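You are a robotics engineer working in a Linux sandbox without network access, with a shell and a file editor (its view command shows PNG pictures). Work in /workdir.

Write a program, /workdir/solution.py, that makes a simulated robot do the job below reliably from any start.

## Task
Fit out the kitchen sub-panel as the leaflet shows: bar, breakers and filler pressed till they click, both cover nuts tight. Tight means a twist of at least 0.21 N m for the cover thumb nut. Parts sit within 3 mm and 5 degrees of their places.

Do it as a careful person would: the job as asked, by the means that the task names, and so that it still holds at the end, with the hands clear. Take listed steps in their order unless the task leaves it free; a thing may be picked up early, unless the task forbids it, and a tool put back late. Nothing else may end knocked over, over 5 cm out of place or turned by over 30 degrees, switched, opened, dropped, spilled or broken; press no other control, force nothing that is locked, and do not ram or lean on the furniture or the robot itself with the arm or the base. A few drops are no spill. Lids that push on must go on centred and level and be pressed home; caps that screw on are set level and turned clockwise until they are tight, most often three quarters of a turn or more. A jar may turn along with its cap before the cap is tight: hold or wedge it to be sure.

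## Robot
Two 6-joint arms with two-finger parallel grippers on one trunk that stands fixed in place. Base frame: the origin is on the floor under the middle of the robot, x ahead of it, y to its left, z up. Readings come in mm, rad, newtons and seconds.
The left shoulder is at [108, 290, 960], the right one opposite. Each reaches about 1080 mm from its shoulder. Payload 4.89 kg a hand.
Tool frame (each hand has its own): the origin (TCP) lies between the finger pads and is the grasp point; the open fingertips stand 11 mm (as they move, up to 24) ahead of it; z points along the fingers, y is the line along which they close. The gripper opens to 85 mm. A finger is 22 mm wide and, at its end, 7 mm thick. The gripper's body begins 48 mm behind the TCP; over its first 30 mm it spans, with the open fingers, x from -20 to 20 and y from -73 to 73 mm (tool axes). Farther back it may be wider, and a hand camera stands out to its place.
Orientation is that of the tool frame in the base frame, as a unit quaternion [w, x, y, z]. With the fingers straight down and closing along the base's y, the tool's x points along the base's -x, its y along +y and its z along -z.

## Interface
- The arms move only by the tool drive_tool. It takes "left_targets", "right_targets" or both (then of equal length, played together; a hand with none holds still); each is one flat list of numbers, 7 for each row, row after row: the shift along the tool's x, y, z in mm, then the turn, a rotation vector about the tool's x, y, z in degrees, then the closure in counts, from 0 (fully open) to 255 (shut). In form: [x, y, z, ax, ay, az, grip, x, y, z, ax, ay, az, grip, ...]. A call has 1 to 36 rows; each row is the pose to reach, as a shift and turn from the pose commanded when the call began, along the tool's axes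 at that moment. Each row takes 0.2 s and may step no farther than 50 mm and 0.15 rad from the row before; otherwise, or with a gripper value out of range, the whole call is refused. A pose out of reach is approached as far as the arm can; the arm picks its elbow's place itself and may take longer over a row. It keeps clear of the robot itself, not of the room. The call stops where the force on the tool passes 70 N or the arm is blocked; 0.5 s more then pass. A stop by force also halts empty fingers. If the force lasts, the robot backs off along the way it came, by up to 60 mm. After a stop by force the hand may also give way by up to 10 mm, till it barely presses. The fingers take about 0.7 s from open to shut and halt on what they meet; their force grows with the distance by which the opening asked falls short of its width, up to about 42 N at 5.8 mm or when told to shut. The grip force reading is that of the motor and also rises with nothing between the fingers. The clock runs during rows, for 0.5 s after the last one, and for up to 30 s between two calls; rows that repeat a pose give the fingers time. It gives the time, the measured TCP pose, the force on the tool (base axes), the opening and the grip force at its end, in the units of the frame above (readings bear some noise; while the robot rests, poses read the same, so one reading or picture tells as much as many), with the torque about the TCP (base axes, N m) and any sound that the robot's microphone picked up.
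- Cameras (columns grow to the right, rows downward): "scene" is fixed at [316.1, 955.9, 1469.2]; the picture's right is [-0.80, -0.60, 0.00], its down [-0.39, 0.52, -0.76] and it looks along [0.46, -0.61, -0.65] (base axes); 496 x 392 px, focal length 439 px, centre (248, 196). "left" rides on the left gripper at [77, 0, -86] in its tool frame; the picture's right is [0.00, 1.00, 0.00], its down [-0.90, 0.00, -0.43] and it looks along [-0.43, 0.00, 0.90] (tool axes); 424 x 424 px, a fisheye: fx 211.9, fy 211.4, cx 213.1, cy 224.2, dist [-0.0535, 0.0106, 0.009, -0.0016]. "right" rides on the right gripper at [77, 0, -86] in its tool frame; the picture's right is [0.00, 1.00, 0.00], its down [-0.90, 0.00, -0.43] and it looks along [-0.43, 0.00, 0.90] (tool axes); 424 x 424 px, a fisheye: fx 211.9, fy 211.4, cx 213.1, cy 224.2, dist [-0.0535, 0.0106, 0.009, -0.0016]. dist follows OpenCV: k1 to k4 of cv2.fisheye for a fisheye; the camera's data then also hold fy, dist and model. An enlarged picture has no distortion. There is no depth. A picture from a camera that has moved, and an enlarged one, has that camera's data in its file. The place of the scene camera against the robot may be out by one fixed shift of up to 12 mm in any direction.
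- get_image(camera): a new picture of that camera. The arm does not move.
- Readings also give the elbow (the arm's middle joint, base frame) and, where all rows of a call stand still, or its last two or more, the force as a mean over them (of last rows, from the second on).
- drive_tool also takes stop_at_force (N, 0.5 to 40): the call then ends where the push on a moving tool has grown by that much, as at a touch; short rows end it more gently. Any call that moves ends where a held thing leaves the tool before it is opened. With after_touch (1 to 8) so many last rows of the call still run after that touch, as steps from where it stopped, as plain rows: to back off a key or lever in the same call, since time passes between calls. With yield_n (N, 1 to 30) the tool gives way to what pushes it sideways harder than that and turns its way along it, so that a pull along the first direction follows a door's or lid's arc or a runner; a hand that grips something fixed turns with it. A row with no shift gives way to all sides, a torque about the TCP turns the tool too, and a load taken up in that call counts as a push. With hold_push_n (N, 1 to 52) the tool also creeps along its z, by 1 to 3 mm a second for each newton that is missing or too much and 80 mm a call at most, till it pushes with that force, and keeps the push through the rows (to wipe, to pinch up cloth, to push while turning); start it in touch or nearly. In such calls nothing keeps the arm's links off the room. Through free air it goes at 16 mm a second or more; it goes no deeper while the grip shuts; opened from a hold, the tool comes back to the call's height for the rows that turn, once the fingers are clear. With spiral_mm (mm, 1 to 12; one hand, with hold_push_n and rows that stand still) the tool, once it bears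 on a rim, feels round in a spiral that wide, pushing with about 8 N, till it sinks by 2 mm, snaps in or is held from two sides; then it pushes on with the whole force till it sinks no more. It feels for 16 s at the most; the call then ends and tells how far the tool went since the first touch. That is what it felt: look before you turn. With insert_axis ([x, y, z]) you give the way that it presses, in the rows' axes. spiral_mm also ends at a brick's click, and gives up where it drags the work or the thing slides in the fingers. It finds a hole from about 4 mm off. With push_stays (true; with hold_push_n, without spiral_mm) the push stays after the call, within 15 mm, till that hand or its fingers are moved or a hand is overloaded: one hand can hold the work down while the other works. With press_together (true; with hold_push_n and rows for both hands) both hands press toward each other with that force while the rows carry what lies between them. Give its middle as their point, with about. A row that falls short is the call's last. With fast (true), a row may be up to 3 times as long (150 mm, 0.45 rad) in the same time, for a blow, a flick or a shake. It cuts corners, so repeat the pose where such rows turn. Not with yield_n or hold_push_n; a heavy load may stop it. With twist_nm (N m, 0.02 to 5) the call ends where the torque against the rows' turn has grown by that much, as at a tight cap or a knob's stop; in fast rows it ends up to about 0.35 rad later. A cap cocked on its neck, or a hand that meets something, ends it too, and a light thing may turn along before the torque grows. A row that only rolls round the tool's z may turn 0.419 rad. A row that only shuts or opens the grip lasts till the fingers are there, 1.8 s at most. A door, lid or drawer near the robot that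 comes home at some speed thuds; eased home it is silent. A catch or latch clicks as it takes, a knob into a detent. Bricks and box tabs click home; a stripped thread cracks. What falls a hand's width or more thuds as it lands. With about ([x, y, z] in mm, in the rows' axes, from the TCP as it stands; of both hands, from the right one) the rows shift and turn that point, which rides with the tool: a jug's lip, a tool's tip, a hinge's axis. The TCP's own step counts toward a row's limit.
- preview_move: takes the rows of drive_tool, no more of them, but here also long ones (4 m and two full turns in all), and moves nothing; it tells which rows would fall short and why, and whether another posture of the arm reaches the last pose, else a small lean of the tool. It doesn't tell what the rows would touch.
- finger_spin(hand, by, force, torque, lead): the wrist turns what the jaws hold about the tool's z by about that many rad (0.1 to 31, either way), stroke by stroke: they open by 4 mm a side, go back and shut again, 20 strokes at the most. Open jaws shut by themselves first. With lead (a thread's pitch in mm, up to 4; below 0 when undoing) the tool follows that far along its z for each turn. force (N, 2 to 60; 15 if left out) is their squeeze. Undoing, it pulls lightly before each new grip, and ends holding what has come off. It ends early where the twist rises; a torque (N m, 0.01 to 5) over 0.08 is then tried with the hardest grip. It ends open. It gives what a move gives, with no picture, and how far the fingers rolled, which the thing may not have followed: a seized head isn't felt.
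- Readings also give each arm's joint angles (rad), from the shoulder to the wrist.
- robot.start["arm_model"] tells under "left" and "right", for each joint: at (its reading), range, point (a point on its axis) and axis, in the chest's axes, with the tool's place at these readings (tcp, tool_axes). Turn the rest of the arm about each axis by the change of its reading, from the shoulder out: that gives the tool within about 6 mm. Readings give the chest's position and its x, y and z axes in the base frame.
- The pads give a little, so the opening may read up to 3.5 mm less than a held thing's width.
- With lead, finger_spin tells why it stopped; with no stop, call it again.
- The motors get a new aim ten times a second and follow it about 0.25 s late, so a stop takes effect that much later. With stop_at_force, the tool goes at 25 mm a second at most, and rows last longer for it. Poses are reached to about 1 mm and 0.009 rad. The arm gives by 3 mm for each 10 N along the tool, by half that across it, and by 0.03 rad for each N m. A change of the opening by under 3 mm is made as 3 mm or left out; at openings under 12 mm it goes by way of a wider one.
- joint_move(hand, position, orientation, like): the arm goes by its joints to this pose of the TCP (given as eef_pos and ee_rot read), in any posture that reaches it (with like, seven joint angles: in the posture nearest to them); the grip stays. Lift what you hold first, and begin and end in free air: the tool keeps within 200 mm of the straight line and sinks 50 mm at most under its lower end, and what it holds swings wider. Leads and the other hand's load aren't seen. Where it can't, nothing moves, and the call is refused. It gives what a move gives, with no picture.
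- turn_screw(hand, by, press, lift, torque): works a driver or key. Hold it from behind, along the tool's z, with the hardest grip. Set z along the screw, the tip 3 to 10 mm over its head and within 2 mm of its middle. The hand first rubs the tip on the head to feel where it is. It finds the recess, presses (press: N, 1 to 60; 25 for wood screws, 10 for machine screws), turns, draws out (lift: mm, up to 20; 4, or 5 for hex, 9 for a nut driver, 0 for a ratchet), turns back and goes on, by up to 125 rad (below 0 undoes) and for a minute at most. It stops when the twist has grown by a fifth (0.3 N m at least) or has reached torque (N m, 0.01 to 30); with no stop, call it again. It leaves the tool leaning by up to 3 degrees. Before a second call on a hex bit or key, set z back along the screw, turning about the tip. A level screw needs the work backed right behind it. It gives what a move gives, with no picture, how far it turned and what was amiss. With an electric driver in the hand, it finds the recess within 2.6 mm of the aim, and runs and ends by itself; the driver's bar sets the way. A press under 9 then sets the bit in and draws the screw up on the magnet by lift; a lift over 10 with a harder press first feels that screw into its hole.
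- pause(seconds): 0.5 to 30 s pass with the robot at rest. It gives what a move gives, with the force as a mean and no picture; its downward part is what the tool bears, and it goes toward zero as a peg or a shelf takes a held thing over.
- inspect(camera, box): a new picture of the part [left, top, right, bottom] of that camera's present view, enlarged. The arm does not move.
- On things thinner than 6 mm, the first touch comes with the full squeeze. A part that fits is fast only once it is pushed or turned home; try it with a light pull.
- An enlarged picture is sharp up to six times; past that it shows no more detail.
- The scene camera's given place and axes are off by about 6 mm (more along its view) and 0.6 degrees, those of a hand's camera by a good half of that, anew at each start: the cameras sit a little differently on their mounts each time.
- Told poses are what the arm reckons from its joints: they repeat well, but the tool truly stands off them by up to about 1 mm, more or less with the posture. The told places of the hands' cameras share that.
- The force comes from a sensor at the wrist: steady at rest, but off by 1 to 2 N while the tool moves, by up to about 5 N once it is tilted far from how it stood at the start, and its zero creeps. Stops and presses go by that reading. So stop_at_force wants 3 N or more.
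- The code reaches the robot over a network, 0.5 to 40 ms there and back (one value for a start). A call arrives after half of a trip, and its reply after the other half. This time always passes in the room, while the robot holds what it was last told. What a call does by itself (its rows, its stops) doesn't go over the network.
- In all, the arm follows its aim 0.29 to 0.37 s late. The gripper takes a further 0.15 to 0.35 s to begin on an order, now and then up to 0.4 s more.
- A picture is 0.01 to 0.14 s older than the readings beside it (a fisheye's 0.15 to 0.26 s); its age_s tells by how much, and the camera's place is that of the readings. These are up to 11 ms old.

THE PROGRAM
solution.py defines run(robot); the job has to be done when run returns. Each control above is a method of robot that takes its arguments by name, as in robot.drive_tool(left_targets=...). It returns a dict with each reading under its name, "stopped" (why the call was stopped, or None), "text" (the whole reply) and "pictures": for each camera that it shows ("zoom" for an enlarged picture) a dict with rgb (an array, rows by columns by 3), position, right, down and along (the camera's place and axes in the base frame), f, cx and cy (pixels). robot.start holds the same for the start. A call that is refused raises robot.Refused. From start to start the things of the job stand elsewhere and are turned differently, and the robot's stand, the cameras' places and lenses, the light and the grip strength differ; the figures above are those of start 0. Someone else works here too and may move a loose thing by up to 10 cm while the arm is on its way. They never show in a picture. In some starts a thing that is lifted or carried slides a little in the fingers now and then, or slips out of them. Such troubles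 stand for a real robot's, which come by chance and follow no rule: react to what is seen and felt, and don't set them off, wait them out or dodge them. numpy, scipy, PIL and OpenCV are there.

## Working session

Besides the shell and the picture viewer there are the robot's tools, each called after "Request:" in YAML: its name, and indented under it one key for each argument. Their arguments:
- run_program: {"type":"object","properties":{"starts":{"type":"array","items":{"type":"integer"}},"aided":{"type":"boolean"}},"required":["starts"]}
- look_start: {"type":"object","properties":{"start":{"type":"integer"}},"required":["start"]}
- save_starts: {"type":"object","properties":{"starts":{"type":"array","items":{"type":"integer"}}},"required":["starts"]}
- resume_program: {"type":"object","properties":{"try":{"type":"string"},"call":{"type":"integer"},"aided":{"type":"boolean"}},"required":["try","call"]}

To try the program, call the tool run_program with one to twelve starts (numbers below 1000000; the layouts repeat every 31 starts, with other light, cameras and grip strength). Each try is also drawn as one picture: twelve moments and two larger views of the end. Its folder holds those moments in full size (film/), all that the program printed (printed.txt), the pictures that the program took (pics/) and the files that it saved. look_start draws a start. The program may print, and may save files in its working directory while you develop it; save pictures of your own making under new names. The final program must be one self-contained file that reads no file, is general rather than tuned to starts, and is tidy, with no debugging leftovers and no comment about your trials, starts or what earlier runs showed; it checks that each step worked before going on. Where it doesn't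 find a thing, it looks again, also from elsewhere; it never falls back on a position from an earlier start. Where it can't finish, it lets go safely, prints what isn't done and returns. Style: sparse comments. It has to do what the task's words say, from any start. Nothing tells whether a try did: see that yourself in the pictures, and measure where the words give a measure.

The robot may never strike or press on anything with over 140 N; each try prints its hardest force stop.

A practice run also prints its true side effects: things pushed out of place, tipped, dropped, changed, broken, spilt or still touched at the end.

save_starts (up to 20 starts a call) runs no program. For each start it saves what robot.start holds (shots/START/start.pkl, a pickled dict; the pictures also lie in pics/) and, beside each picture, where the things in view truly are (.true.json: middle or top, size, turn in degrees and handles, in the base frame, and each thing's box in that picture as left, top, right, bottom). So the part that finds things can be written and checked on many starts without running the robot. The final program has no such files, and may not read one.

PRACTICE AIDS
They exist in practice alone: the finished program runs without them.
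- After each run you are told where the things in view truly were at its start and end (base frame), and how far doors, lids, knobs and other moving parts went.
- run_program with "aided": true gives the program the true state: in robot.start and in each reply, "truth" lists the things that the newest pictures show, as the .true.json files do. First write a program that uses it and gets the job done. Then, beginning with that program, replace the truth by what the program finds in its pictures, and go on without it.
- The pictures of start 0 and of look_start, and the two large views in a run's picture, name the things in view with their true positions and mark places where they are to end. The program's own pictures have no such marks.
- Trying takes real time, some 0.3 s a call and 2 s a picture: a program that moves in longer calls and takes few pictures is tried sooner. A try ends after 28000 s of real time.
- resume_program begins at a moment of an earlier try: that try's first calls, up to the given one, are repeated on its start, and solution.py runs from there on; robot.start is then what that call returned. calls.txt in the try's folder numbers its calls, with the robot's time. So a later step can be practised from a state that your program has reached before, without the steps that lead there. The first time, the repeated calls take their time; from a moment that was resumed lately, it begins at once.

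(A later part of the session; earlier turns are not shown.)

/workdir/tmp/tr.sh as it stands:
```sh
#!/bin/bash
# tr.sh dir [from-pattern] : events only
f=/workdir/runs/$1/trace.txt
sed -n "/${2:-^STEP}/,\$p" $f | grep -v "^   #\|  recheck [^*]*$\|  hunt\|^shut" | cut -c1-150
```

Request:
run_program:
  starts: [62,63,64,65,66,67,68,69,70,71,72,73]

```text
start 62: the program ran to its end; ended at 3013 s after 1336 calls; force stops 0; side effects: none; picture: runs/025_start62/film.png
truly, at the start (base frame, mm): sub-panel box middle [857.0, 360.0, 791.0], turned -90.0 degrees; sub-panel cover middle [812.0, 653.0, 780.0], turned 0.0 degrees; forty amp breaker middle [804.0, 5.0, 788.0], turned -90.0 degrees; ground fault breaker middle [713.0, 171.0, 766.0], turned 26.0 degrees; twenty amp breaker middle [661.0, 272.0, 788.0], turned 0.0 degrees; fifteen amp breaker middle [805.0, 80.0, 788.0], turned -90.0 degrees; ground fault breaker middle [805.0, 160.0, 788.0], turned -90.0 degrees; twenty amp breaker middle [629.0, 178.0, 766.0], turned 180.0 degrees; twenty amp breaker middle [699.0, -17.0, 788.0], turned -90.0 degrees; fifteen amp breaker middle [713.0, 44.0, 766.0], turned 46.0 degrees; neutral bar middle [684.0, 448.0, 760.0], turned -5.0 degrees; cover thumb nut middle [1008.0, 111.0, 762.0], turned 177.0 degrees; filler plate middle [693.0, 521.0, 769.0], turned -90.0 degrees; cover thumb nut middle [909.0, 4.0, 762.0], turned -90.0 degrees; folded orange t-shirt middle [804.0, -231.0, 774.0], turned -89.0 degrees; folded orange t-shirt middle [813.0, -228.0, 754.0], turned -91.0 degrees
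truly, at the end (base frame, mm): sub-panel box middle [856.0, 359.0, 791.0], turned -91.0 degrees; sub-panel cover middle [857.0, 359.0, 826.0], turned -90.0 degrees; forty amp breaker middle [825.0, 461.0, 801.0], turned -91.0 degrees; ground fault breaker middle [823.0, 347.0, 801.0], turned -91.0 degrees; twenty amp breaker middle [822.0, 271.0, 801.0], turned -91.0 degrees; fifteen amp breaker middle [824.0, 372.0, 801.0], turned -91.0 degrees; ground fault breaker middle [824.0, 423.0, 801.0], turned -90.0 degrees; twenty amp breaker middle [823.0, 296.0, 801.0], turned -91.0 degrees; twenty amp breaker middle [824.0, 398.0, 801.0], turned -91.0 degrees; fifteen amp breaker middle [822.0, 245.0, 801.0], turned -91.0 degrees; neutral bar middle [914.0, 359.0, 786.0], turned -91.0 degrees; cover thumb nut middle [756.0, 35.0, 762.0], turned 101.0 degrees; filler plate middle [824.0, 322.0, 821.0], turned 90.0 degrees; cover thumb nut middle [903.0, 491.0, 823.0], turned -137.0 degrees; folded orange t-shirt middle [804.0, -231.0, 774.0], turned -89.0 degrees; folded orange t-shirt middle [813.0, -228.0, 754.0], turned -91.0 degrees
279 s: a part slipped out of the left hand
452 s: a part slipped out of the left hand
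782 s: a part slipped out of the left hand
1041 s: the GF did not go into its seat
1144 s: a part slipped out of the left hand
1425 s: a part slipped out of the left hand
1476 s: a part slipped out of the left hand
1573 s: a part slipped out of the left hand
1733 s: a part slipped out of the left hand
1988 s: a part slipped out of the left hand
2344 s: a part slipped out of the left hand
2350 s: a part slipped out of the left hand
2509 s: the nut did not go into its seat
2516 s: a part slipped out of the left hand
2673 s: the nut did not go into its seat
2839 s: the nut did not go into its seat
2996 s: the nut did not go into its seat
Not done: right thumb nut

start 63: the program ran to its end; ended at 1971 s after 690 calls; force stops 0; side effects: none; picture: runs/025_start63/film.png
truly, at the start (base frame, mm): sub-panel box middle [844.0, 349.0, 791.0], turned -90.0 degrees; sub-panel cover middle [800.0, 642.0, 780.0], turned 0.0 degrees; forty amp breaker middle [791.0, -6.0, 788.0], turned -90.0 degrees; ground fault breaker middle [640.0, 200.0, 766.0], turned 173.0 degrees; twenty amp breaker middle [687.0, 30.0, 788.0], turned -90.0 degrees; fifteen amp breaker middle [792.0, 69.0, 788.0], turned -90.0 degrees; ground fault breaker middle [793.0, 149.0, 788.0], turned -90.0 degrees; twenty amp breaker middle [670.0, 83.0, 766.0], turned 83.0 degrees; twenty amp breaker middle [686.0, -27.0, 788.0], turned -90.0 degrees; fifteen amp breaker middle [898.0, 133.0, 788.0], turned -90.0 degrees; neutral bar middle [655.0, 367.0, 765.0], turned -59.0 degrees; cover thumb nut middle [690.0, 204.0, 762.0], turned 14.0 degrees; filler plate middle [658.0, 483.0, 766.0], turned -119.0 degrees; cover thumb nut middle [995.0, -9.0, 762.0], turned 62.0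 degrees; folded orange t-shirt middle [804.0, -231.0, 774.0], turned -89.0 degrees; folded orange t-shirt middle [813.0, -229.0, 754.0], turned -91.0 degrees
truly, at the end (base frame, mm): sub-panel box middle [845.0, 349.0, 791.0], turned -91.0 degrees; sub-panel cover middle [845.0, 349.0, 826.0], turned -91.0 degrees; forty amp breaker middle [812.0, 451.0, 801.0], turned -91.0 degrees; ground fault breaker middle [811.0, 336.0, 801.0], turned -91.0 degrees; twenty amp breaker middle [812.0, 387.0, 801.0], turned -91.0 degrees; fifteen amp breaker middle [812.0, 362.0, 801.0], turned -91.0 degrees; ground fault breaker middle [812.0, 413.0, 801.0], turned -90.0 degrees; twenty amp breaker middle [811.0, 260.0, 801.0], turned -90.0 degrees; twenty amp breaker middle [811.0, 286.0, 801.0], turned -90.0 degrees; fifteen amp breaker middle [810.0, 235.0, 801.0], turned -91.0 degrees; neutral bar middle [903.0, 348.0, 786.0], turned 89.0 degrees; cover thumb nut middle [891.0, 480.0, 823.0], turned -57.0 degrees; filler plate middle [812.0, 311.0, 821.0], turned -91.0 degrees; cover thumb nut middle [888.0, 216.0, 823.0], turned 21.0 degrees; sub-panel leaflet middle [1050.0, 347.0, 887.0], turned -90.0 degrees; panel layout board middle [887.0, 348.0, 755.0], turned -90.0 degrees
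373 s: a part slipped out of the left hand
559 s: a part slipped out of the left hand
809 s: a part slipped out of the left hand
1196 s: a part slipped out of the left hand
1398 s: a part slipped out of the left hand

start 64: the program ran to its end; ended at 4014 s after 1613 calls; force stops 0; side effects: none; picture: runs/025_start64/film.png
truly, at the start (base frame, mm): sub-panel box middle [846.0, 346.0, 791.0], turned -90.0 degrees; sub-panel cover middle [799.0, 639.0, 780.0], turned 0.0 degrees; forty amp breaker middle [795.0, -9.0, 788.0], turned -90.0 degrees; ground fault breaker middle [691.0, 141.0, 788.0], turned -90.0 degrees; twenty amp breaker middle [691.0, 26.0, 788.0], turned -90.0 degrees; fifteen amp breaker middle [796.0, 66.0, 788.0], turned -90.0 degrees; ground fault breaker middle [796.0, 146.0, 788.0], turned -90.0 degrees; twenty amp breaker middle [691.0, 83.0, 788.0], turned -90.0 degrees; twenty amp breaker middle [661.0, 193.0, 766.0], turned 67.0 degrees; fifteen amp breaker middle [901.0, 131.0, 788.0], turned -90.0 degrees; neutral bar middle [652.0, 315.0, 765.0], turned -123.0 degrees; cover thumb nut middle [994.0, 39.0, 762.0], turned 180.0 degrees; filler plate middle [670.0, 453.0, 766.0], turned -173.0 degrees; cover thumb nut middle [900.0, -9.0, 762.0], turned -90.0 degrees; folded orange t-shirt middle [804.0, -231.0, 774.0], turned -89.0 degrees; folded orange t-shirt middle [813.0, -229.0, 754.0], turned -91.0 degrees
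truly, at the end (base frame, mm): sub-panel box middle [846.0, 346.0, 791.0], turned -90.0 degrees; sub-panel cover middle [846.0, 346.0, 826.0], turned -90.0 degrees; forty amp breaker middle [813.0, 447.0, 801.0], turned -90.0 degrees; ground fault breaker middle [813.0, 409.0, 801.0], turned -90.0 degrees; twenty amp breaker middle [813.0, 384.0, 801.0], turned -90.0 degrees; fifteen amp breaker middle [813.0, 359.0, 800.0], turned -90.0 degrees; ground fault breaker middle [813.0, 333.0, 801.0], turned -90.0 degrees; twenty amp breaker middle [813.0, 282.0, 801.0], turned -90.0 degrees; twenty amp breaker middle [813.0, 257.0, 801.0], turned -90.0 degrees; fifteen amp breaker middle [813.0, 231.0, 801.0], turned -90.0 degrees; neutral bar middle [904.0, 346.0, 786.0], turned -90.0 degrees; cover thumb nut middle [891.0, 214.0, 829.0], turned 178.0 degrees; filler plate middle [813.0, 308.0, 821.0], turned -90.0 degrees; cover thumb nut middle [891.0, 478.0, 823.0], turned -79.0 degrees
314 s: a part slipped out of the left hand
587 s: a part slipped out of the left hand
651 s: the GF has moved
922 s: a part slipped out of the left hand
971 s: a part slipped out of the left hand
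1107 s: a part slipped out of the left hand
1788 s: a part slipped out of the left hand
2671 s: the nut was not found
3344 s: the nut was not found
4014 s: the nut was not found
Not done: right thumb nut

start 65: the program ran to its end; ended at 2371 s after 1275 calls; force stops 0; side effects: none; picture: runs/025_start65/film.png
truly, at the start (base frame, mm): sub-panel box middle [846.0, 346.0, 791.0], turned -90.0 degrees; sub-panel cover middle [799.0, 639.0, 780.0], turned 0.0 degrees; forty amp breaker middle [795.0, -9.0, 788.0], turned -90.0 degrees; ground fault breaker middle [667.0, 167.0, 766.0], turned -87.0 degrees; twenty amp breaker middle [691.0, 26.0, 788.0], turned -90.0 degrees; fifteen amp breaker middle [635.0, 265.0, 767.0], turned 180.0 degrees; ground fault breaker middle [796.0, 146.0, 788.0], turned -90.0 degrees; twenty amp breaker middle [691.0, 83.0, 788.0], turned -90.0 degrees; twenty amp breaker middle [690.0, -32.0, 788.0], turned -90.0 degrees; fifteen amp breaker middle [901.0, 131.0, 788.0], turned -90.0 degrees; neutral bar middle [691.0, 407.0, 765.0], turned -120.0 degrees; cover thumb nut middle [901.0, 56.0, 762.0], turned -90.0 degrees; filler plate middle [681.0, 506.0, 769.0], turned -90.0 degrees; cover thumb nut middle [999.0, 84.0, 762.0], turned 87.0 degrees; folded orange t-shirt middle [804.0, -231.0, 774.0], turned -89.0 degrees; folded orange t-shirt middle [813.0, -229.0, 754.0], turned -91.0 degrees
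truly, at the end (base frame, mm): sub-panel box middle [847.0, 345.0, 791.0], turned -90.0 degrees; sub-panel cover middle [799.0, 639.0, 780.0], turned 0.0 degrees; forty amp breaker middle [814.0, 447.0, 801.0], turned -90.0 degrees; ground fault breaker middle [814.0, 333.0, 801.0], turned -90.0 degrees; twenty amp breaker middle [814.0, 384.0, 801.0], turned -90.0 degrees; fifteen amp breaker middle [635.0, 265.0, 767.0], turned 180.0 degrees; ground fault breaker middle [814.0, 409.0, 801.0], turned -90.0 degrees; twenty amp breaker middle [814.0, 282.0, 801.0], turned -91.0 degrees; twenty amp breaker middle [745.0, 21.0, 788.0], turned -90.0 degrees; fifteen amp breaker middle [814.0, 358.0, 801.0], turned -90.0 degrees; neutral bar middle [905.0, 345.0, 786.0], turned -90.0 degrees; cover thumb nut middle [901.0, 55.0, 762.0], turned -90.0 degrees; filler plate middle [681.0, 506.0, 769.0], turned -90.0 degrees; cover thumb nut middle [1000.0, 83.0, 762.0], turned 87.0 degrees; folded orange t-shirt middle [804.0, -231.0, 774.0], turned -89.0 degrees; folded orange t-shirt middle [813.0, -229.0, 754.0], turned -91.0 degrees
390 s: a part slipped out of the left hand
544 s: a part slipped out of the left hand
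869 s: a part slipped out of the left hand
1538 s: the 20 did not go into its seat
1742 s: the 20 did not go into its seat
1947 s: the 20 did not go into its seat
2147 s: the 20 did not go into its seat
2352 s: the 20 did not go into its seat
Not done: 20 breaker in slot 8, 20 breaker in slot 9, 15 breaker in slot 10, cover, filler plate, left thumb nut, right thumb nut

start 66: the program ran to its end; ended at 1273 s after 705 calls; force stops 0; side effects: none; picture: runs/025_start66/film.png
truly, at the start (base frame, mm): sub-panel box middle [854.0, 367.0, 791.0], turned -89.0 degrees; sub-panel cover middle [805.0, 659.0, 780.0], turned 1.0 degrees; forty amp breaker middle [808.0, 11.0, 788.0], turned -89.0 degrees; ground fault breaker middle [653.0, 196.0, 766.0], turned 105.0 degrees; twenty amp breaker middle [702.0, 45.0, 788.0], turned -89.0 degrees; fifteen amp breaker middle [807.0, 86.0, 788.0], turned -89.0 degrees; ground fault breaker middle [806.0, 166.0, 788.0], turned -89.0 degrees; twenty amp breaker middle [727.0, 122.0, 766.0], turned 22.0 degrees; twenty amp breaker middle [657.0, 4.0, 766.0], turned -175.0 degrees; fifteen amp breaker middle [911.0, 152.0, 788.0], turned -89.0 degrees; neutral bar middle [691.0, 326.0, 768.0], turned -40.0 degrees; cover thumb nut middle [1010.0, 31.0, 762.0], turned 8.0 degrees; filler plate middle [682.0, 494.0, 766.0], turned 131.0 degrees; cover thumb nut middle [661.0, 149.0, 762.0], turned -36.0 degrees; folded orange t-shirt middle [804.0, -231.0, 774.0], turned -89.0 degrees; folded orange t-shirt middle [813.0, -229.0, 754.0], turned -91.0 degrees
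truly, at the end (base frame, mm): sub-panel box middle [855.0, 367.0, 791.0], turned -90.0 degrees; sub-panel cover middle [805.0, 659.0, 780.0], turned 1.0 degrees; forty amp breaker middle [821.0, 468.0, 801.0], turned -89.0 degrees; ground fault breaker middle [797.0, 11.0, 788.0], turned -90.0 degrees; twenty amp breaker middle [703.0, 45.0, 788.0], turned -89.0 degrees; fifteen amp breaker middle [807.0, 86.0, 788.0], turned -89.0 degrees; ground fault breaker middle [821.0, 430.0, 801.0], turned -88.0 degrees; twenty amp breaker middle [727.0, 122.0, 766.0], turned 22.0 degrees; twenty amp breaker middle [657.0, 5.0, 766.0], turned -175.0 degrees; fifteen amp breaker middle [912.0, 152.0, 788.0], turned -89.0 degrees; neutral bar middle [913.0, 367.0, 786.0], turned -90.0 degrees; cover thumb nut middle [1010.0, 31.0, 762.0], turned 8.0 degrees; filler plate middle [683.0, 494.0, 766.0], turned 109.0 degrees; cover thumb nut middle [661.0, 149.0, 762.0], turned -36.0 degrees; folded orange t-shirt middle [804.0, -231.0, 774.0], turned -89.0 degrees; folded orange t-shirt middle [813.0, -229.0, 754.0], turned -91.0 degrees
190 s: a part slipped out of the left hand
376 s: a part slipped out of the left hand
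493 s: a part slipped out of the left hand
572 s: the fingers did not close on the part
602 s: the fingers did not close on the part
635 s: the fingers did not close on the part
665 s: the fingers did not close on the part
862 s: the GF did not go into its seat
1056 s: the GF did not go into its seat
1252 s: the GF did not go into its seat
Not done: GF breaker in slot 3, 20 breaker in slot 4, 15 breaker in slot 5, GF breaker in slot 6, 20 breaker in slot 8, 20 breaker in slot 9, 15 breaker in slot 10, cover, filler plate, left thumb nut, right thumb nut

start 67: the program ran to its end; ended at 2488 s after 1319 calls; force stops 0; side effects: none; picture: runs/025_start67/film.png
truly, at the start (base frame, mm): sub-panel box middle [845.0, 396.0, 791.0], turned -90.0 degrees; sub-panel cover middle [799.0, 689.0, 780.0], turned 0.0 degrees; forty amp breaker middle [795.0, 41.0, 788.0], turned -90.0 degrees; ground fault breaker middle [652.0, 256.0, 766.0], turned -95.0 degrees; twenty amp breaker middle [690.0, 76.0, 788.0], turned -90.0 degrees; fifteen amp breaker middle [795.0, 116.0, 788.0], turned -90.0 degrees; ground fault breaker middle [795.0, 196.0, 788.0], turned -90.0 degrees; twenty amp breaker middle [690.0, 133.0, 788.0], turned -90.0 degrees; twenty amp breaker middle [650.0, 23.0, 766.0], turned 62.0 degrees; fifteen amp breaker middle [900.0, 181.0, 788.0], turned -90.0 degrees; neutral bar middle [690.0, 441.0, 766.0], turned 62.0 degrees; cover thumb nut middle [644.0, 191.0, 762.0], turned 105.0 degrees; filler plate middle [680.0, 556.0, 769.0], turned -90.0 degrees; cover thumb nut middle [900.0, 41.0, 762.0], turned -90.0 degrees; folded orange t-shirt middle [804.0, -181.0, 774.0], turned -89.0 degrees; folded orange t-shirt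 middle [813.0, -178.0, 754.0], turned -91.0 degrees
truly, at the end (base frame, mm): sub-panel box middle [847.0, 396.0, 791.0], turned -90.0 degrees; sub-panel cover middle [799.0, 689.0, 780.0], turned 0.0 degrees; forty amp breaker middle [814.0, 498.0, 801.0], turned -90.0 degrees; ground fault breaker middle [653.0, 256.0, 766.0], turned -95.0 degrees; twenty amp breaker middle [691.0, 76.0, 788.0], turned -90.0 degrees; fifteen amp breaker middle [814.0, 409.0, 801.0], turned -91.0 degrees; ground fault breaker middle [814.0, 460.0, 801.0], turned -91.0 degrees; twenty amp breaker middle [814.0, 434.0, 801.0], turned -90.0 degrees; twenty amp breaker middle [651.0, 23.0, 766.0], turned 62.0 degrees; fifteen amp breaker middle [806.0, 71.0, 788.0], turned -90.0 degrees; neutral bar middle [905.0, 396.0, 786.0], turned -90.0 degrees; cover thumb nut middle [645.0, 191.0, 762.0], turned 105.0 degrees; filler plate middle [681.0, 556.0, 769.0], turned -90.0 degrees; cover thumb nut middle [901.0, 41.0, 762.0], turned -90.0 degrees; folded orange t-shirt middle [804.0, -181.0, 774.0], turned -89.0 degrees; folded orange t-shirt middle [813.0, -178.0, 754.0], turned -91.0 degrees
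371 s: a part slipped out of the left hand
816 s: the GF did not go into its seat
1007 s: a part slipped out of the left hand
1669 s: the 15 did not go into its seat
1869 s: the 15 did not go into its seat
2069 s: the 15 did not go into its seat
2267 s: the 15 did not go into its seat
2469 s: the 15 did not go into its seat
Not done: 15 breaker in slot 5, GF breaker in slot 6, 20 breaker in slot 8, 20 breaker in slot 9, 15 breaker in slot 10, cover, filler plate, left thumb nut, right thumb nut

start 68: the program ran to its end; ended at 2153 s after 821 calls; force stops 0; side effects: none; picture: runs/025_start68/film.png
truly, at the start (base frame, mm): sub-panel box middle [853.0, 371.0, 791.0], turned -89.0 degrees; sub-panel cover middle [800.0, 663.0, 780.0], turned 1.0 degrees; forty amp breaker middle [811.0, 15.0, 788.0], turned -89.0 degrees; ground fault breaker middle [703.0, 163.0, 788.0], turned -89.0 degrees; twenty amp breaker middle [639.0, 331.0, 766.0], turned 172.0 degrees; fifteen amp breaker middle [688.0, 213.0, 766.0], turned 125.0 degrees; ground fault breaker middle [808.0, 170.0, 788.0], turned -89.0 degrees; twenty amp breaker middle [704.0, 106.0, 788.0], turned -89.0 degrees; twenty amp breaker middle [706.0, -9.0, 788.0], turned -89.0 degrees; fifteen amp breaker middle [913.0, 158.0, 788.0], turned -89.0 degrees; neutral bar middle [704.0, 344.0, 765.0], turned 108.0 degrees; cover thumb nut middle [914.0, 83.0, 762.0], turned -89.0 degrees; filler plate middle [718.0, 503.0, 766.0], turned 165.0 degrees; cover thumb nut middle [635.0, 88.0, 762.0], turned 24.0 degrees; folded orange t-shirt middle [804.0, -231.0, 774.0], turned -89.0 degrees
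truly, at the end (base frame, mm): sub-panel box middle [853.0, 372.0, 791.0], turned -88.0 degrees; sub-panel cover middle [854.0, 371.0, 826.0], turned -88.0 degrees; forty amp breaker middle [817.0, 472.0, 801.0], turned -88.0 degrees; ground fault breaker middle [818.0, 434.0, 801.0], turned -89.0 degrees; twenty amp breaker middle [822.0, 282.0, 801.0], turned -88.0 degrees; fifteen amp breaker middle [822.0, 257.0, 801.0], turned -88.0 degrees; ground fault breaker middle [820.0, 358.0, 801.0], turned -89.0 degrees; twenty amp breaker middle [819.0, 409.0, 801.0], turned -89.0 degrees; twenty amp breaker middle [821.0, 307.0, 801.0], turned -89.0 degrees; fifteen amp breaker middle [819.0, 384.0, 801.0], turned -88.0 degrees; neutral bar middle [911.0, 373.0, 786.0], turned -88.0 degrees; cover thumb nut middle [894.0, 505.0, 823.0], turned -41.0 degrees; filler plate middle [822.0, 332.0, 821.0], turned 92.0 degrees; cover thumb nut middle [901.0, 241.0, 823.0], turned 102.0 degrees; panel layout board middle [896.0, 372.0, 755.0], turned -89.0 degrees; sub-panel leaflet middle [1059.0, 376.0, 887.0], turned -89.0 degrees
782 s: a part slipped out of the left hand
914 s: a part slipped out of the left hand
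1118 s: a part slipped out of the left hand
1255 s: a part slipped out of the left hand
1383 s: a part slipped out of the left hand
1432 s: a part slipped out of the left hand
1605 s: the nut did not go into its seat

start 69: the program ran to its end; ended at 2345 s after 795 calls; force stops 0; side effects: none; picture: runs/025_start69/film.png
truly, at the start (base frame, mm): sub-panel box middle [858.0, 357.0, 791.0], turned -91.0 degrees; sub-panel cover middle [816.0, 651.0, 780.0], turned -1.0 degrees; forty amp breaker middle [801.0, 3.0, 788.0], turned -91.0 degrees; ground fault breaker middle [656.0, 143.0, 766.0], turned 169.0 degrees; twenty amp breaker middle [697.0, 40.0, 788.0], turned -91.0 degrees; fifteen amp breaker middle [803.0, 78.0, 788.0], turned -91.0 degrees; ground fault breaker middle [804.0, 158.0, 788.0], turned -91.0 degrees; twenty amp breaker middle [633.0, 238.0, 766.0], turned -178.0 degrees; twenty amp breaker middle [696.0, -17.0, 788.0], turned -91.0 degrees; fifteen amp breaker middle [909.0, 141.0, 788.0], turned -91.0 degrees; neutral bar middle [687.0, 388.0, 768.0], turned -102.0 degrees; cover thumb nut middle [719.0, 200.0, 762.0], turned 143.0 degrees; filler plate middle [702.0, 489.0, 766.0], turned 132.0 degrees; cover thumb nut middle [906.0, 2.0, 762.0], turned -91.0 degrees; folded orange t-shirt middle [804.0, -231.0, 774.0], turned -89.0 degrees
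truly, at the end (base frame, mm): sub-panel box middle [858.0, 357.0, 791.0], turned -91.0 degrees; sub-panel cover middle [859.0, 356.0, 826.0], turned -91.0 degrees; forty amp breaker middle [826.0, 459.0, 801.0], turned -91.0 degrees; ground fault breaker middle [824.0, 345.0, 801.0], turned -91.0 degrees; twenty amp breaker middle [823.0, 294.0, 801.0], turned -91.0 degrees; fifteen amp breaker middle [825.0, 370.0, 801.0], turned -91.0 degrees; ground fault breaker middle [826.0, 421.0, 801.0], turned -91.0 degrees; twenty amp breaker middle [823.0, 269.0, 801.0], turned -91.0 degrees; twenty amp breaker middle [825.0, 396.0, 801.0], turned -91.0 degrees; fifteen amp breaker middle [823.0, 243.0, 801.0], turned -91.0 degrees; neutral bar middle [916.0, 356.0, 786.0], turned -91.0 degrees; cover thumb nut middle [900.0, 224.0, 823.0], turned 86.0 degrees; filler plate middle [825.0, 319.0, 821.0], turned -91.0 degrees; cover thumb nut middle [905.0, 488.0, 823.0], turned -80.0 degrees; panel layout board middle [900.0, 357.0, 755.0], turned -91.0 degrees; sub-panel leaflet middle [1065.0, 354.0, 887.0], turned -91.0 degrees
1008 s: a part slipped out of the left hand
1196 s: a part slipped out of the left hand
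1312 s: a part slipped out of the left hand
1473 s: a part slipped out of the left hand
1621 s: a part slipped out of the left hand

start 70: the program ran to its end; ended at 1090 s after 450 calls; force stops 0; side effects: none; picture: runs/025_start70/film.png
truly, at the start (base frame, mm): sub-panel box middle [855.0, 354.0, 791.0], turned -90.0 degrees; sub-panel cover middle [806.0, 647.0, 780.0], turned 0.0 degrees; forty amp breaker middle [807.0, -1.0, 788.0], turned -90.0 degrees; ground fault breaker middle [688.0, 197.0, 766.0], turned -45.0 degrees; twenty amp breaker middle [627.0, 270.0, 766.0], turned -175.0 degrees; fifteen amp breaker middle [807.0, 74.0, 788.0], turned -90.0 degrees; ground fault breaker middle [806.0, 154.0, 788.0], turned -90.0 degrees; twenty amp breaker middle [702.0, 91.0, 788.0], turned -90.0 degrees; twenty amp breaker middle [702.0, -24.0, 788.0], turned -90.0 degrees; fifteen amp breaker middle [911.0, 140.0, 788.0], turned -90.0 degrees; neutral bar middle [700.0, 415.0, 765.0], turned 72.0 degrees; cover thumb nut middle [912.0, 65.0, 762.0], turned -90.0 degrees; filler plate middle [689.0, 513.0, 769.0], turned -90.0 degrees; cover thumb nut middle [912.0, 0.0, 762.0], turned -90.0 degrees; folded orange t-shirt middle [804.0, -231.0, 774.0], turned -89.0 degrees; panel layout board middle [897.0, 355.0, 755.0], turned -90.0 degrees
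truly, at the end (base frame, mm): sub-panel box middle [855.0, 354.0, 791.0], turned -90.0 degrees; sub-panel cover middle [855.0, 355.0, 826.0], turned -89.0 degrees; forty amp breaker middle [821.0, 456.0, 801.0], turned -90.0 degrees; ground fault breaker middle [822.0, 341.0, 801.0], turned -90.0 degrees; twenty amp breaker middle [823.0, 265.0, 801.0], turned -90.0 degrees; fifteen amp breaker middle [822.0, 367.0, 801.0], turned -89.0 degrees; ground fault breaker middle [822.0, 417.0, 801.0], turned -90.0 degrees; twenty amp breaker middle [822.0, 392.0, 801.0], turned -90.0 degrees; twenty amp breaker middle [823.0, 290.0, 801.0], turned -90.0 degrees; fifteen amp breaker middle [823.0, 240.0, 801.0], turned -90.0 degrees; neutral bar middle [913.0, 355.0, 786.0], turned 90.0 degrees; cover thumb nut middle [912.0, 65.0, 762.0], turned -90.0 degrees; filler plate middle [744.0, 403.0, 770.0], turned -178.0 degrees; cover thumb nut middle [912.0, 0.0, 762.0], turned -90.0 degrees; panel layout board middle [897.0, 355.0, 755.0], turned -90.0 degrees
720 s: a part slipped out of the left hand
908 s: a part slipped out of the left hand
1001 s: a part slipped out of the left hand
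1073 s: the filler has moved
1075 s: a pose is out of reach
1077 s: a pose is out of reach
1079 s: a pose is out of reach
1081 s: a pose is out of reach
1083 s: a pose is out of reach
1085 s: a pose is out of reach
1087 s: a pose is out of reach
1089 s: a pose is out of reach
Not done: filler plate, left thumb nut, right thumb nut

start 71: the program ran to its end; ended at 2406 s after 864 calls; force stops 0; side effects: none; picture: runs/025_start71/film.png
truly, at the start (base frame, mm): sub-panel box middle [846.0, 346.0, 791.0], turned -90.0 degrees; sub-panel cover middle [799.0, 639.0, 780.0], turned 0.0 degrees; forty amp breaker middle [795.0, -9.0, 788.0], turned -90.0 degrees; ground fault breaker middle [692.0, 166.0, 766.0], turned 108.0 degrees; twenty amp breaker middle [691.0, 26.0, 788.0], turned -90.0 degrees; fifteen amp breaker middle [796.0, 66.0, 788.0], turned -90.0 degrees; ground fault breaker middle [796.0, 146.0, 788.0], turned -90.0 degrees; twenty amp breaker middle [621.0, 96.0, 766.0], turned 174.0 degrees; twenty amp breaker middle [690.0, -32.0, 788.0], turned -90.0 degrees; fifteen amp breaker middle [901.0, 131.0, 788.0], turned -90.0 degrees; neutral bar middle [705.0, 409.0, 764.0], turned -107.0 degrees; cover thumb nut middle [634.0, 276.0, 762.0], turned -24.0 degrees; filler plate middle [681.0, 506.0, 769.0], turned -90.0 degrees; cover thumb nut middle [900.0, -9.0, 762.0], turned -90.0 degrees; folded orange t-shirt middle [804.0, -231.0, 774.0], turned -89.0 degrees; folded orange t-shirt middle [813.0, -229.0, 754.0], turned -91.0 degrees
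truly, at the end (base frame, mm): sub-panel box middle [846.0, 346.0, 791.0], turned -90.0 degrees; sub-panel cover middle [847.0, 346.0, 826.0], turned -90.0 degrees; forty amp breaker middle [813.0, 447.0, 801.0], turned -90.0 degrees; ground fault breaker middle [813.0, 333.0, 801.0], turned -90.0 degrees; twenty amp breaker middle [813.0, 282.0, 801.0], turned -90.0 degrees; fifteen amp breaker middle [813.0, 358.0, 801.0], turned -90.0 degrees; ground fault breaker middle [813.0, 409.0, 801.0], turned -90.0 degrees; twenty amp breaker middle [813.0, 257.0, 801.0], turned -90.0 degrees; twenty amp breaker middle [813.0, 384.0, 801.0], turned -90.0 degrees; fifteen amp breaker middle [813.0, 231.0, 801.0], turned -90.0 degrees; neutral bar middle [904.0, 346.0, 786.0], turned -90.0 degrees; cover thumb nut middle [891.0, 478.0, 823.0], turned -54.0 degrees; filler plate middle [814.0, 308.0, 821.0], turned 90.0 degrees; cover thumb nut middle [891.0, 214.0, 823.0], turned -83.0 degrees; panel layout board middle [888.0, 346.0, 755.0], turned -90.0 degrees; sub-panel leaflet middle [1053.0, 345.0, 887.0], turned -90.0 degrees
246 s: a part slipped out of the left hand
309 s: the fingers met something on their way
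436 s: a part slipped out of the left hand
489 s: a part slipped out of the left hand
1168 s: a part slipped out of the left hand
1249 s: a part slipped out of the left hand
1398 s: a part slipped out of the left hand
1506 s: a part slipped out of the left hand
1549 s: a part slipped out of the left hand

start 72: the program ran to its end; ended at 2741 s after 963 calls; force stops 0; side effects: none; picture: runs/025_start72/film.png
truly, at the start (base frame, mm): sub-panel box middle [856.0, 355.0, 791.0], turned -91.0 degrees; sub-panel cover middle [814.0, 649.0, 780.0], turned -1.0 degrees; forty amp breaker middle [801.0, 1.0, 788.0], turned -91.0 degrees; ground fault breaker middle [716.0, 236.0, 766.0], turned -8.0 degrees; twenty amp breaker middle [696.0, 37.0, 788.0], turned -91.0 degrees; fifteen amp breaker middle [802.0, 76.0, 788.0], turned -91.0 degrees; ground fault breaker middle [803.0, 156.0, 788.0], turned -91.0 degrees; twenty amp breaker middle [697.0, 95.0, 788.0], turned -91.0 degrees; twenty amp breaker middle [695.0, -20.0, 788.0], turned -91.0 degrees; fifteen amp breaker middle [908.0, 139.0, 788.0], turned -91.0 degrees; neutral bar middle [679.0, 311.0, 768.0], turned 174.0 degrees; cover thumb nut middle [907.0, 64.0, 762.0], turned -91.0 degrees; filler plate middle [693.0, 492.0, 766.0], turned 170.0 degrees; cover thumb nut middle [1005.0, 92.0, 762.0], turned -32.0 degrees; folded orange t-shirt middle [804.0, -231.0, 774.0], turned -89.0 degrees; folded orange t-shirt middle [813.0, -229.0, 754.0], turned -91.0 degrees
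truly, at the end (base frame, mm): sub-panel box middle [856.0, 355.0, 791.0], turned -91.0 degrees; sub-panel cover middle [857.0, 354.0, 826.0], turned -91.0 degrees; forty amp breaker middle [825.0, 457.0, 801.0], turned -91.0 degrees; ground fault breaker middle [823.0, 342.0, 801.0], turned -91.0 degrees; twenty amp breaker middle [822.0, 292.0, 801.0], turned -91.0 degrees; fifteen amp breaker middle [823.0, 368.0, 801.0], turned -91.0 degrees; ground fault breaker middle [824.0, 419.0, 801.0], turned -91.0 degrees; twenty amp breaker middle [822.0, 266.0, 801.0], turned -91.0 degrees; twenty amp breaker middle [824.0, 393.0, 801.0], turned -91.0 degrees; fifteen amp breaker middle [821.0, 241.0, 801.0], turned -91.0 degrees; neutral bar middle [914.0, 354.0, 786.0], turned -91.0 degrees; cover thumb nut middle [903.0, 486.0, 823.0], turned 43.0 degrees; filler plate middle [823.0, 317.0, 821.0], turned -91.0 degrees; cover thumb nut middle [899.0, 222.0, 823.0], turned -34.0 degrees; panel layout board middle [899.0, 354.0, 755.0], turned -91.0 degrees; sub-panel leaflet middle [1067.0, 351.0, 887.0], turned -92.0 degrees
865 s: a part slipped out of the left hand
951 s: a part slipped out of the left hand
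1496 s: a part slipped out of the left hand
2114 s: the nut could not be set upright
2320 s: a part slipped out of the left hand
2493 s: the nut did not go into its seat

start 73: the program ran to its end; ended at 241 s after 98 calls; force stops 0; side effects: none; picture: runs/025_start73/film.png
truly, at the start (base frame, mm): sub-panel box middle [850.0, 380.0, 791.0], turned -90.0 degrees; sub-panel cover middle [805.0, 673.0, 780.0], turned 0.0 degrees; forty amp breaker middle [798.0, 25.0, 788.0], turned -90.0 degrees; ground fault breaker middle [672.0, 197.0, 766.0], turned -74.0 degrees; twenty amp breaker middle [694.0, 53.0, 766.0], turned 100.0 degrees; fifteen amp breaker middle [799.0, 100.0, 788.0], turned -90.0 degrees; ground fault breaker middle [799.0, 180.0, 788.0], turned -90.0 degrees; twenty amp breaker middle [694.0, 118.0, 788.0], turned -90.0 degrees; twenty amp breaker middle [693.0, 3.0, 788.0], turned -90.0 degrees; fifteen amp breaker middle [904.0, 164.0, 788.0], turned -90.0 degrees; neutral bar middle [667.0, 375.0, 767.0], turned -136.0 degrees; cover thumb nut middle [904.0, 89.0, 762.0], turned -90.0 degrees; filler plate middle [649.0, 454.0, 766.0], turned 152.0 degrees; cover thumb nut middle [903.0, 24.0, 762.0], turned -90.0 degrees
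truly, at the end (base frame, mm): sub-panel box middle [850.0, 380.0, 791.0], turned -90.0 degrees; sub-panel cover middle [805.0, 673.0, 780.0], turned 0.0 degrees; forty amp breaker middle [798.0, 25.0, 788.0], turned -90.0 degrees; ground fault breaker middle [672.0, 198.0, 766.0], turned -74.0 degrees; twenty amp breaker middle [694.0, 53.0, 766.0], turned 100.0 degrees; fifteen amp breaker middle [799.0, 100.0, 788.0], turned -90.0 degrees; ground fault breaker middle [809.0, 181.0, 788.0], turned -89.0 degrees; twenty amp breaker middle [694.0, 117.0, 788.0], turned -88.0 degrees; twenty amp breaker middle [693.0, 3.0, 788.0], turned -90.0 degrees; fifteen amp breaker middle [904.0, 164.0, 788.0], turned -90.0 degrees; neutral bar middle [720.0, 160.0, 787.0], turned -156.0 degrees; cover thumb nut middle [904.0, 89.0, 762.0], turned -90.0 degrees; filler plate middle [649.0, 454.0, 766.0], turned 152.0 degrees; cover thumb nut middle [903.0, 24.0, 762.0], turned -90.0 degrees; panel layout board middle [893.0, 380.0, 755.0], turned -90.0 degrees; folded orange t-shirt middle [804.0, -231.0, 774.0], turned -89.0 degrees
214 s: the hands cannot meet
218 s: the hands cannot meet
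219 s: the hands cannot meet
221 s: the hands cannot meet
223 s: the hands cannot meet
225 s: the hands cannot meet
227 s: the hands cannot meet
228 s: the hands cannot meet
230 s: the hands cannot meet
232 s: the hands cannot meet
Not done: neutral bar, 40 breaker in slot 1, GF breaker in slot 3, 20 breaker in slot 4, 15 breaker in slot 5, GF breaker in slot 6, 20 breaker in slot 8, 20 breaker in slot 9, 15 breaker in slot 10, cover, filler plate, left thumb nut, right thumb nut
```

```bash
cd /workdir
tmp/tr.sh 025_start73 | head -30; grep -A12 "^MOVE bar" runs/025_start73/trace.txt | tail -30 | cut -c1-170; echo; tmp/tr.sh 025_start65 "STEP 20 breaker in slot 8" | head -60
```

```text
STEP neutral bar
  recheck bar 0.93 0.11 0.36 *
MOVE bar [-182.97   -5.62   12.93] tilt 97.32 w 20.00 34 slope 11.37 
  hover 0.95 0.05 0.06
  sight bar 0.97 [-0.17  0.    0.1 ]
  watch 0.97
  in right 0.80 [-0.53 71.81 -2.08] [0.99 0.64 0.67]
TROUBLE the hands cannot meet
TROUBLE the hands cannot meet
TROUBLE the hands cannot meet
TROUBLE the hands cannot meet
TROUBLE the hands cannot meet
TROUBLE the hands cannot meet
TROUBLE the hands cannot meet
TROUBLE the hands cannot meet
TROUBLE the hands cannot meet
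TROUBLE the hands cannot meet
MOVE bar [-182.97   -5.62   12.93] tilt 97.32 w 20.00 34 slope 11.37 
   #62 drive l10 t162  [667.3, 379.4, 879.9] F [0.3, 1.5, 0.1] w 85.20 0.10  
  hover 0.95 0.05 0.06
   #64 drive l1 t164  [667.3, 379.4, 879.9] F [0.2, 1.3, -0.1] w 33.50 0.10  
   #65 drive l24 t169 {'stop_at_force': 6} [667.5, 379.8, 790.0] F [0.2, 0.1, 0.0] w 33.50 0.00  
   #66 drive l1 t170  [667.4, 379.9, 790.0] F [0.0, -0.1, 0.4] w 20.00 46.80  
shut 20.00 20.00
  sight bar 0.97 [-0.17  0.    0.1 ]
   #68 drive l11 t173  [667.3, 379.4, 879.5] F [0.0, 0.6, -0.9] w 20.00 47.10  
   #69 drive l9 t176  [741.6, 171.9, 910.0] F [-1.2, -0.1, -1.4] w 20.00 46.90  
  watch 0.97
   #71 drive r23 t181  [644.6, 87.9, 955.9] F [-0.6, -1.6, -1.7] w 85.20 0.20  
   #72 drive r1 t183  [644.6, 87.9, 956.0] F [-0.5, -1.7, -1.7] w 34.00 0.20  

STEP 20 breaker in slot 8
  recheck 20 0.85 0.48 0.65 *
MOVE 20 [-155.21 -262.57   34.5 ] tilt 0.00 w 44 58 slope 0.00 
  hover 0.94 0.36 0.38
  sight 20 0.94 [-0.06  0.03  0.01]
  watch 0.95
  box [ 0.03  0.51 -0.  ] 0.05 0.97
DROP 20 breaker in slot 8 17 36 {'stop_at_force': 5}
TROUBLE a part slipped out of the left hand
  recheck 20 0.95 1.37 2.11 *
MOVE 20 [-149.96   94.53   34.5 ] tilt 0.00 w 44 58 slope 0.00 
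  hover 0.93 0.11 0.16
  sight 20 0.97 [-0.43  0.01  0.11]
  watch 0.94
  box [ 0.1  -0.31  0.  ] -0.01 0.91
landed [ 0.47 -0.12 68.6 ] [-0.18  0.   -0.02] for [-0. -0. -0.]
  watch 0.92
landed [-1.12 -0.93 68.6 ] [-0.18  0.32  0.06] for [-0.3 -0.  -0. ]
  watch 0.92
landed [-1.11 -0.62 68.91] [-0.26  0.57 -0.1 ] for [-0.3  0.3 -0. ]
  watch 0.91
landed [-0.72  0.07 68.6 ] [-0.09  0.24 -0.1 ] for [-0.3  0.3 -0. ]
  watch 0.92
landed [-1.2  -0.52 68.71] [-0.26  0.73 -0.18] for [-0.   0.6 -0. ]
  watch 0.91
landed [-0.52  0.16 68.8 ] [ 0.07  0.41 -0.02] for [-0.   0.6 -0. ]
  watch 0.91
landed [ 0.28 -0.03 68.4 ] [-0.18  0.32  0.14] for [ 0.3  0.6 -0. ]
  watch 0.87
landed [-0.91 -0.22 68.81] [-0.34  0.49  0.14] for [ 0.3  0.9 -0. ]
  watch 0.92
landed [-0.03  0.37 68.8 ] [-0.01  0.16  0.06] for [ 0.3  0.9 -0. ]
  watch 0.90
landed [-0.13 -0.93 68.6 ] [-0.01  0.16  0.14] for [ 0.3 -0.9 -0. ]
  watch 0.92
landed [-0.21  0.17 68.51] [-0.18  0.49 -0.02] for [ 0.6  0.9 -0. ]
  watch 0.91
landed [-0.02  0.17 68.4 ] [-0.18  0.32 -0.02] for [ 0.6  0.9 -0. ]
  watch 0.90
landed [ 0.08  0.27 68.6 ] [-0.09  0.41  0.14] for [ 0.6  0.9 -0. ]
  watch 0.91
landed [ 0.58  0.27 68.4 ] [-0.09  0.24  0.31] for [ 0.9  0.9 -0. ]
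  watch 0.90
landed [-0.3  -2.02 68.81] [-0.34  0.65 -0.1 ] for [ 0.9 -0.9 -0. ]
  watch 0.89
landed [-0.02 -1.64 68.4 ] [0.07 0.41 0.06] for [ 0.9 -0.9 -0. ]
  watch 0.90
TROUBLE the 20 did not go into its seat
  watch 0.90
  recheck 20 0.88 0.58 0.12 *
MOVE 20 [ -99.63 -325.12   34.5 ] tilt 0.00 w 44 58 slope 0.00 
  hover 0.91 0.59 0.09
  sight 20 0.96 [0.03 0.03 0.23]
  watch 0.94
  box [ 0.34  0.06 -0.  ] 0.06 0.97
landed [ 0.05 -0.12 68.7 ] [ 0.08 -0.24 -0.08] for [-0. -0. -0.]
  watch 0.94
landed [ 0.37  0.09 68.5 ] [-0.    0.16  0.  ] for [-0.   0.6 -0. ]
  watch 0.94
landed [-1.81 -1.   68.81] [-0.24  0.57  0.  ] for [-0.6  0.3 -0. ]
```

```bash
cd /workdir; sed -n '/DROP 20 breaker in slot 8/,$p' runs/025_start65/trace.txt | grep -v "recheck" | head -32 | cut -c1-150; echo; sed -n '/DROP 15/,$p' runs/025_start67/trace.txt | grep -v "recheck" | head -24 | cut -c1-150; echo; tmp/tr.sh 025_start66 "STEP GF" | grep -v "watch\|landed" | head -50
```

```text
DROP 20 breaker in slot 8 17 36 {'stop_at_force': 5}
   #345 drive l27 t869 {'stop_at_force': 5} [813.2, 282.6, 866.3] F [0.2, 0.0, -0.2] w 0.00 35.10 STOP sim: the held thing left the tool 
TROUBLE a part slipped out of the left hand
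   #346 drive l5 t870  [813.3, 282.6, 866.3] F [0.2, -0.2, -0.3] w 0.00 34.60  
   #347 drive l1 t872  [813.2, 282.6, 866.3] F [0.2, 0.1, -0.1] w 30.10 0.00  
   #348 drive l7 t874  [813.1, 282.6, 924.2] F [0.2, 0.0, -1.1] w 30.10 0.10  
   #349 drive l16 t878  [786.0, 336.4, 996.1] F [0.0, 0.9, -0.4] w 30.10 0.00  
   #351 drive l13 t882  [845.9, 231.6, 996.4] F [0.7, -0.2, 0.1] w 30.10 0.00  
   #353 drive l14 t885  [860.1, 378.7, 977.7] F [-1.4, -0.5, -2.5] w 30.10 0.20  
  hunt [816. 281. 808.] 20 0.88 -8.50
  hunt [809. 282. 807.] 20 0.87 -8.51
  hunt [819. 281. 810.] 20 0.88 -8.51
  hunt [865. 267. 787.]
  hunt [866. 276. 786.]
  hunt [821. 376. 838.]
  hunt [813. 280. 807.] 20 0.88 -8.51
  hunt [813. 280. 806.] 20 0.88 -8.51
  hunt [869. 379. 791.]
  hunt [865. 264. 786.]
  hunt [806. 377. 835.] 20 0.65 -24.34
  hunt [711. 382. 831.]
  hunt [782. 308. 809.]
  hunt [778. 206. 790.]
  hunt [908. 212. 810.]
  hunt [823. 310. 816.]
  hunt [872. 213. 805.]
  hunt [824. 234. 824.]
  hunt [822. 204. 784.]
  hunt [847. 307. 801.]
  hunt [799. 204. 784.]
  hunt [864. 205. 788.]
  hunt [799. 235. 822.]

DROP 15 breaker in slot 5 13 36 {'stop_at_force': 5}
   #391 drive l23 t1007 {'stop_at_force': 5} [812.5, 409.5, 872.7] F [0.7, 0.1, -0.6] w 0.00 36.00 STOP sim: the held thing left the tool 
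TROUBLE a part slipped out of the left hand
   #392 drive l5 t1009  [812.5, 409.5, 872.7] F [1.1, 0.0, -0.2] w 0.00 36.10  
   #393 drive l1 t1010  [812.5, 409.5, 872.7] F [1.0, -0.1, -0.3] w 30.00 0.10  
   #394 drive l7 t1012  [812.4, 409.5, 923.1] F [1.4, 0.0, -1.3] w 30.00 0.00  
   #395 drive l16 t1017  [783.7, 463.6, 994.9] F [1.7, 0.3, -1.0] w 30.00 0.20  
   #397 drive l28 t1023  [840.2, 463.9, 995.2] F [1.4, 0.2, -0.5] w 30.00 0.10  
   #399 drive l24 t1029  [866.3, 337.6, 984.3] F [1.0, -0.4, -1.0] w 30.00 0.10  
  hunt [821. 408. 810.] 15 0.70 -8.71
  hunt [812. 408. 809.]
  hunt [816. 407. 809.] 15 0.76 -9.23
  hunt [867. 411. 786.]
  hunt [817. 407. 809.] 15 0.70 -8.56
  hunt [816. 406. 808.] 15 0.74 -9.65
  hunt [809. 408. 810.]
  hunt [827. 406. 810.] 15 0.74 -9.60
  hunt [766. 395. 777.]
  hunt [817. 406. 808.] 15 0.74 -9.07
  hunt [813. 407. 809.] 15 0.73 -8.72
  hunt [775. 403. 795.]
  hunt [885. 309. 806.]
  hunt [887. 458. 805.]
  hunt [889. 401. 809.]

STEP GF breaker in slot 3
  recheck GF 0.80 0.72 0.15 *
MOVE GF [ -49.62 -200.07   34.5 ] tilt 0.00 w 44 58 slope 0.00 
  hover 0.94 0.28 0.19
  sight GF 0.84 [-0.   -0.03  0.58]
  box [-0.34 -0.16 -0.  ] 0.05 0.93
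DROP GF breaker in slot 3 14 36 {'stop_at_force': 5}
TROUBLE a part slipped out of the left hand
found GF [42.45 40.87 76.94] 140.46
  recheck GF 0.63 1.23 1.93 *
MOVE GF [43.17 41.37 76.96] tilt 139.52 w 24.40 38 slope 42.27  [ -50. -220.   37.] 90.00
  hover 0.48 0.91 0.37
TROUBLE the fingers did not close on the part
  recheck GF 0.62 0.98 178.70 *
MOVE GF [43.24 41.56 77.32] tilt 137.89 w 24.40 38 slope 40.75  [ -50. -220.   37.] 90.00
  hover 0.62 0.31 0.54
TROUBLE the fingers did not close on the part
  recheck GF 0.65 0.73 1.70 *
MOVE GF [43.37 40.77 76.96] tilt 137.01 w 24.40 38 slope 39.18  [ -50. -220.   37.] 90.00
  hover 0.62 0.55 0.08
TROUBLE the fingers did not close on the part
  recheck GF 0.60 0.85 0.95 *
MOVE GF [43.1  39.85 76.48] tilt 136.99 w 24.40 38 slope 38.29  [ -50. -220.   37.] 90.00
  hover 0.55 0.13 0.21
TROUBLE the fingers did not close on the part
  recheck GF 0.93 0.72 0.48 *
MOVE GF [-207.38 -169.68   12.45] tilt 89.94 w 74.00 85 slope 44.94  [-150.  -145.    34.5] 0.00
  hover 0.90 0.89 0.17
  sight GF 0.96 [ 0.84 -0.    0.8 ]
  recheck GF 0.94 0.42 0.43 *
MOVE GF [-149.92 -144.88   34.5 ] tilt 0.00 w 44 58 slope 0.00 
  hover 0.95 0.52 0.23
  sight GF 0.91 [ 0.17 -0.04 -0.34]
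  box [ 0.37 -0.04 -0.  ] -0.10 0.96
SLIDE GF 0.89 [-0.23 -0.05  3.99] 0.00 down [0.   0.01 1.  ]
TROUBLE the GF did not go into its seat
  recheck GF 0.70 0.67 0.50 *
MOVE GF [ -60.32 -355.03   34.5 ] tilt 0.00 w 44 58 slope 0.00 
  hover 0.91 0.27 0.11
  sight GF 0.91 [-0.29 -0.05  0.31]
  box [-0.07  0.35  0.  ] 0.08 0.92
TROUBLE the GF did not go into its seat
  recheck GF 0.91 0.72 0.10 *
MOVE GF [ -60.22 -354.73   34.5 ] tilt 0.00 w 44 58 slope 0.00 
  hover 0.91 0.28 0.08
  sight GF 0.90 [ 0.08 -0.06  0.63]
  box [ 0.12 -0.05  0.  ] 0.03 0.92
TROUBLE the GF did not go into its seat
```

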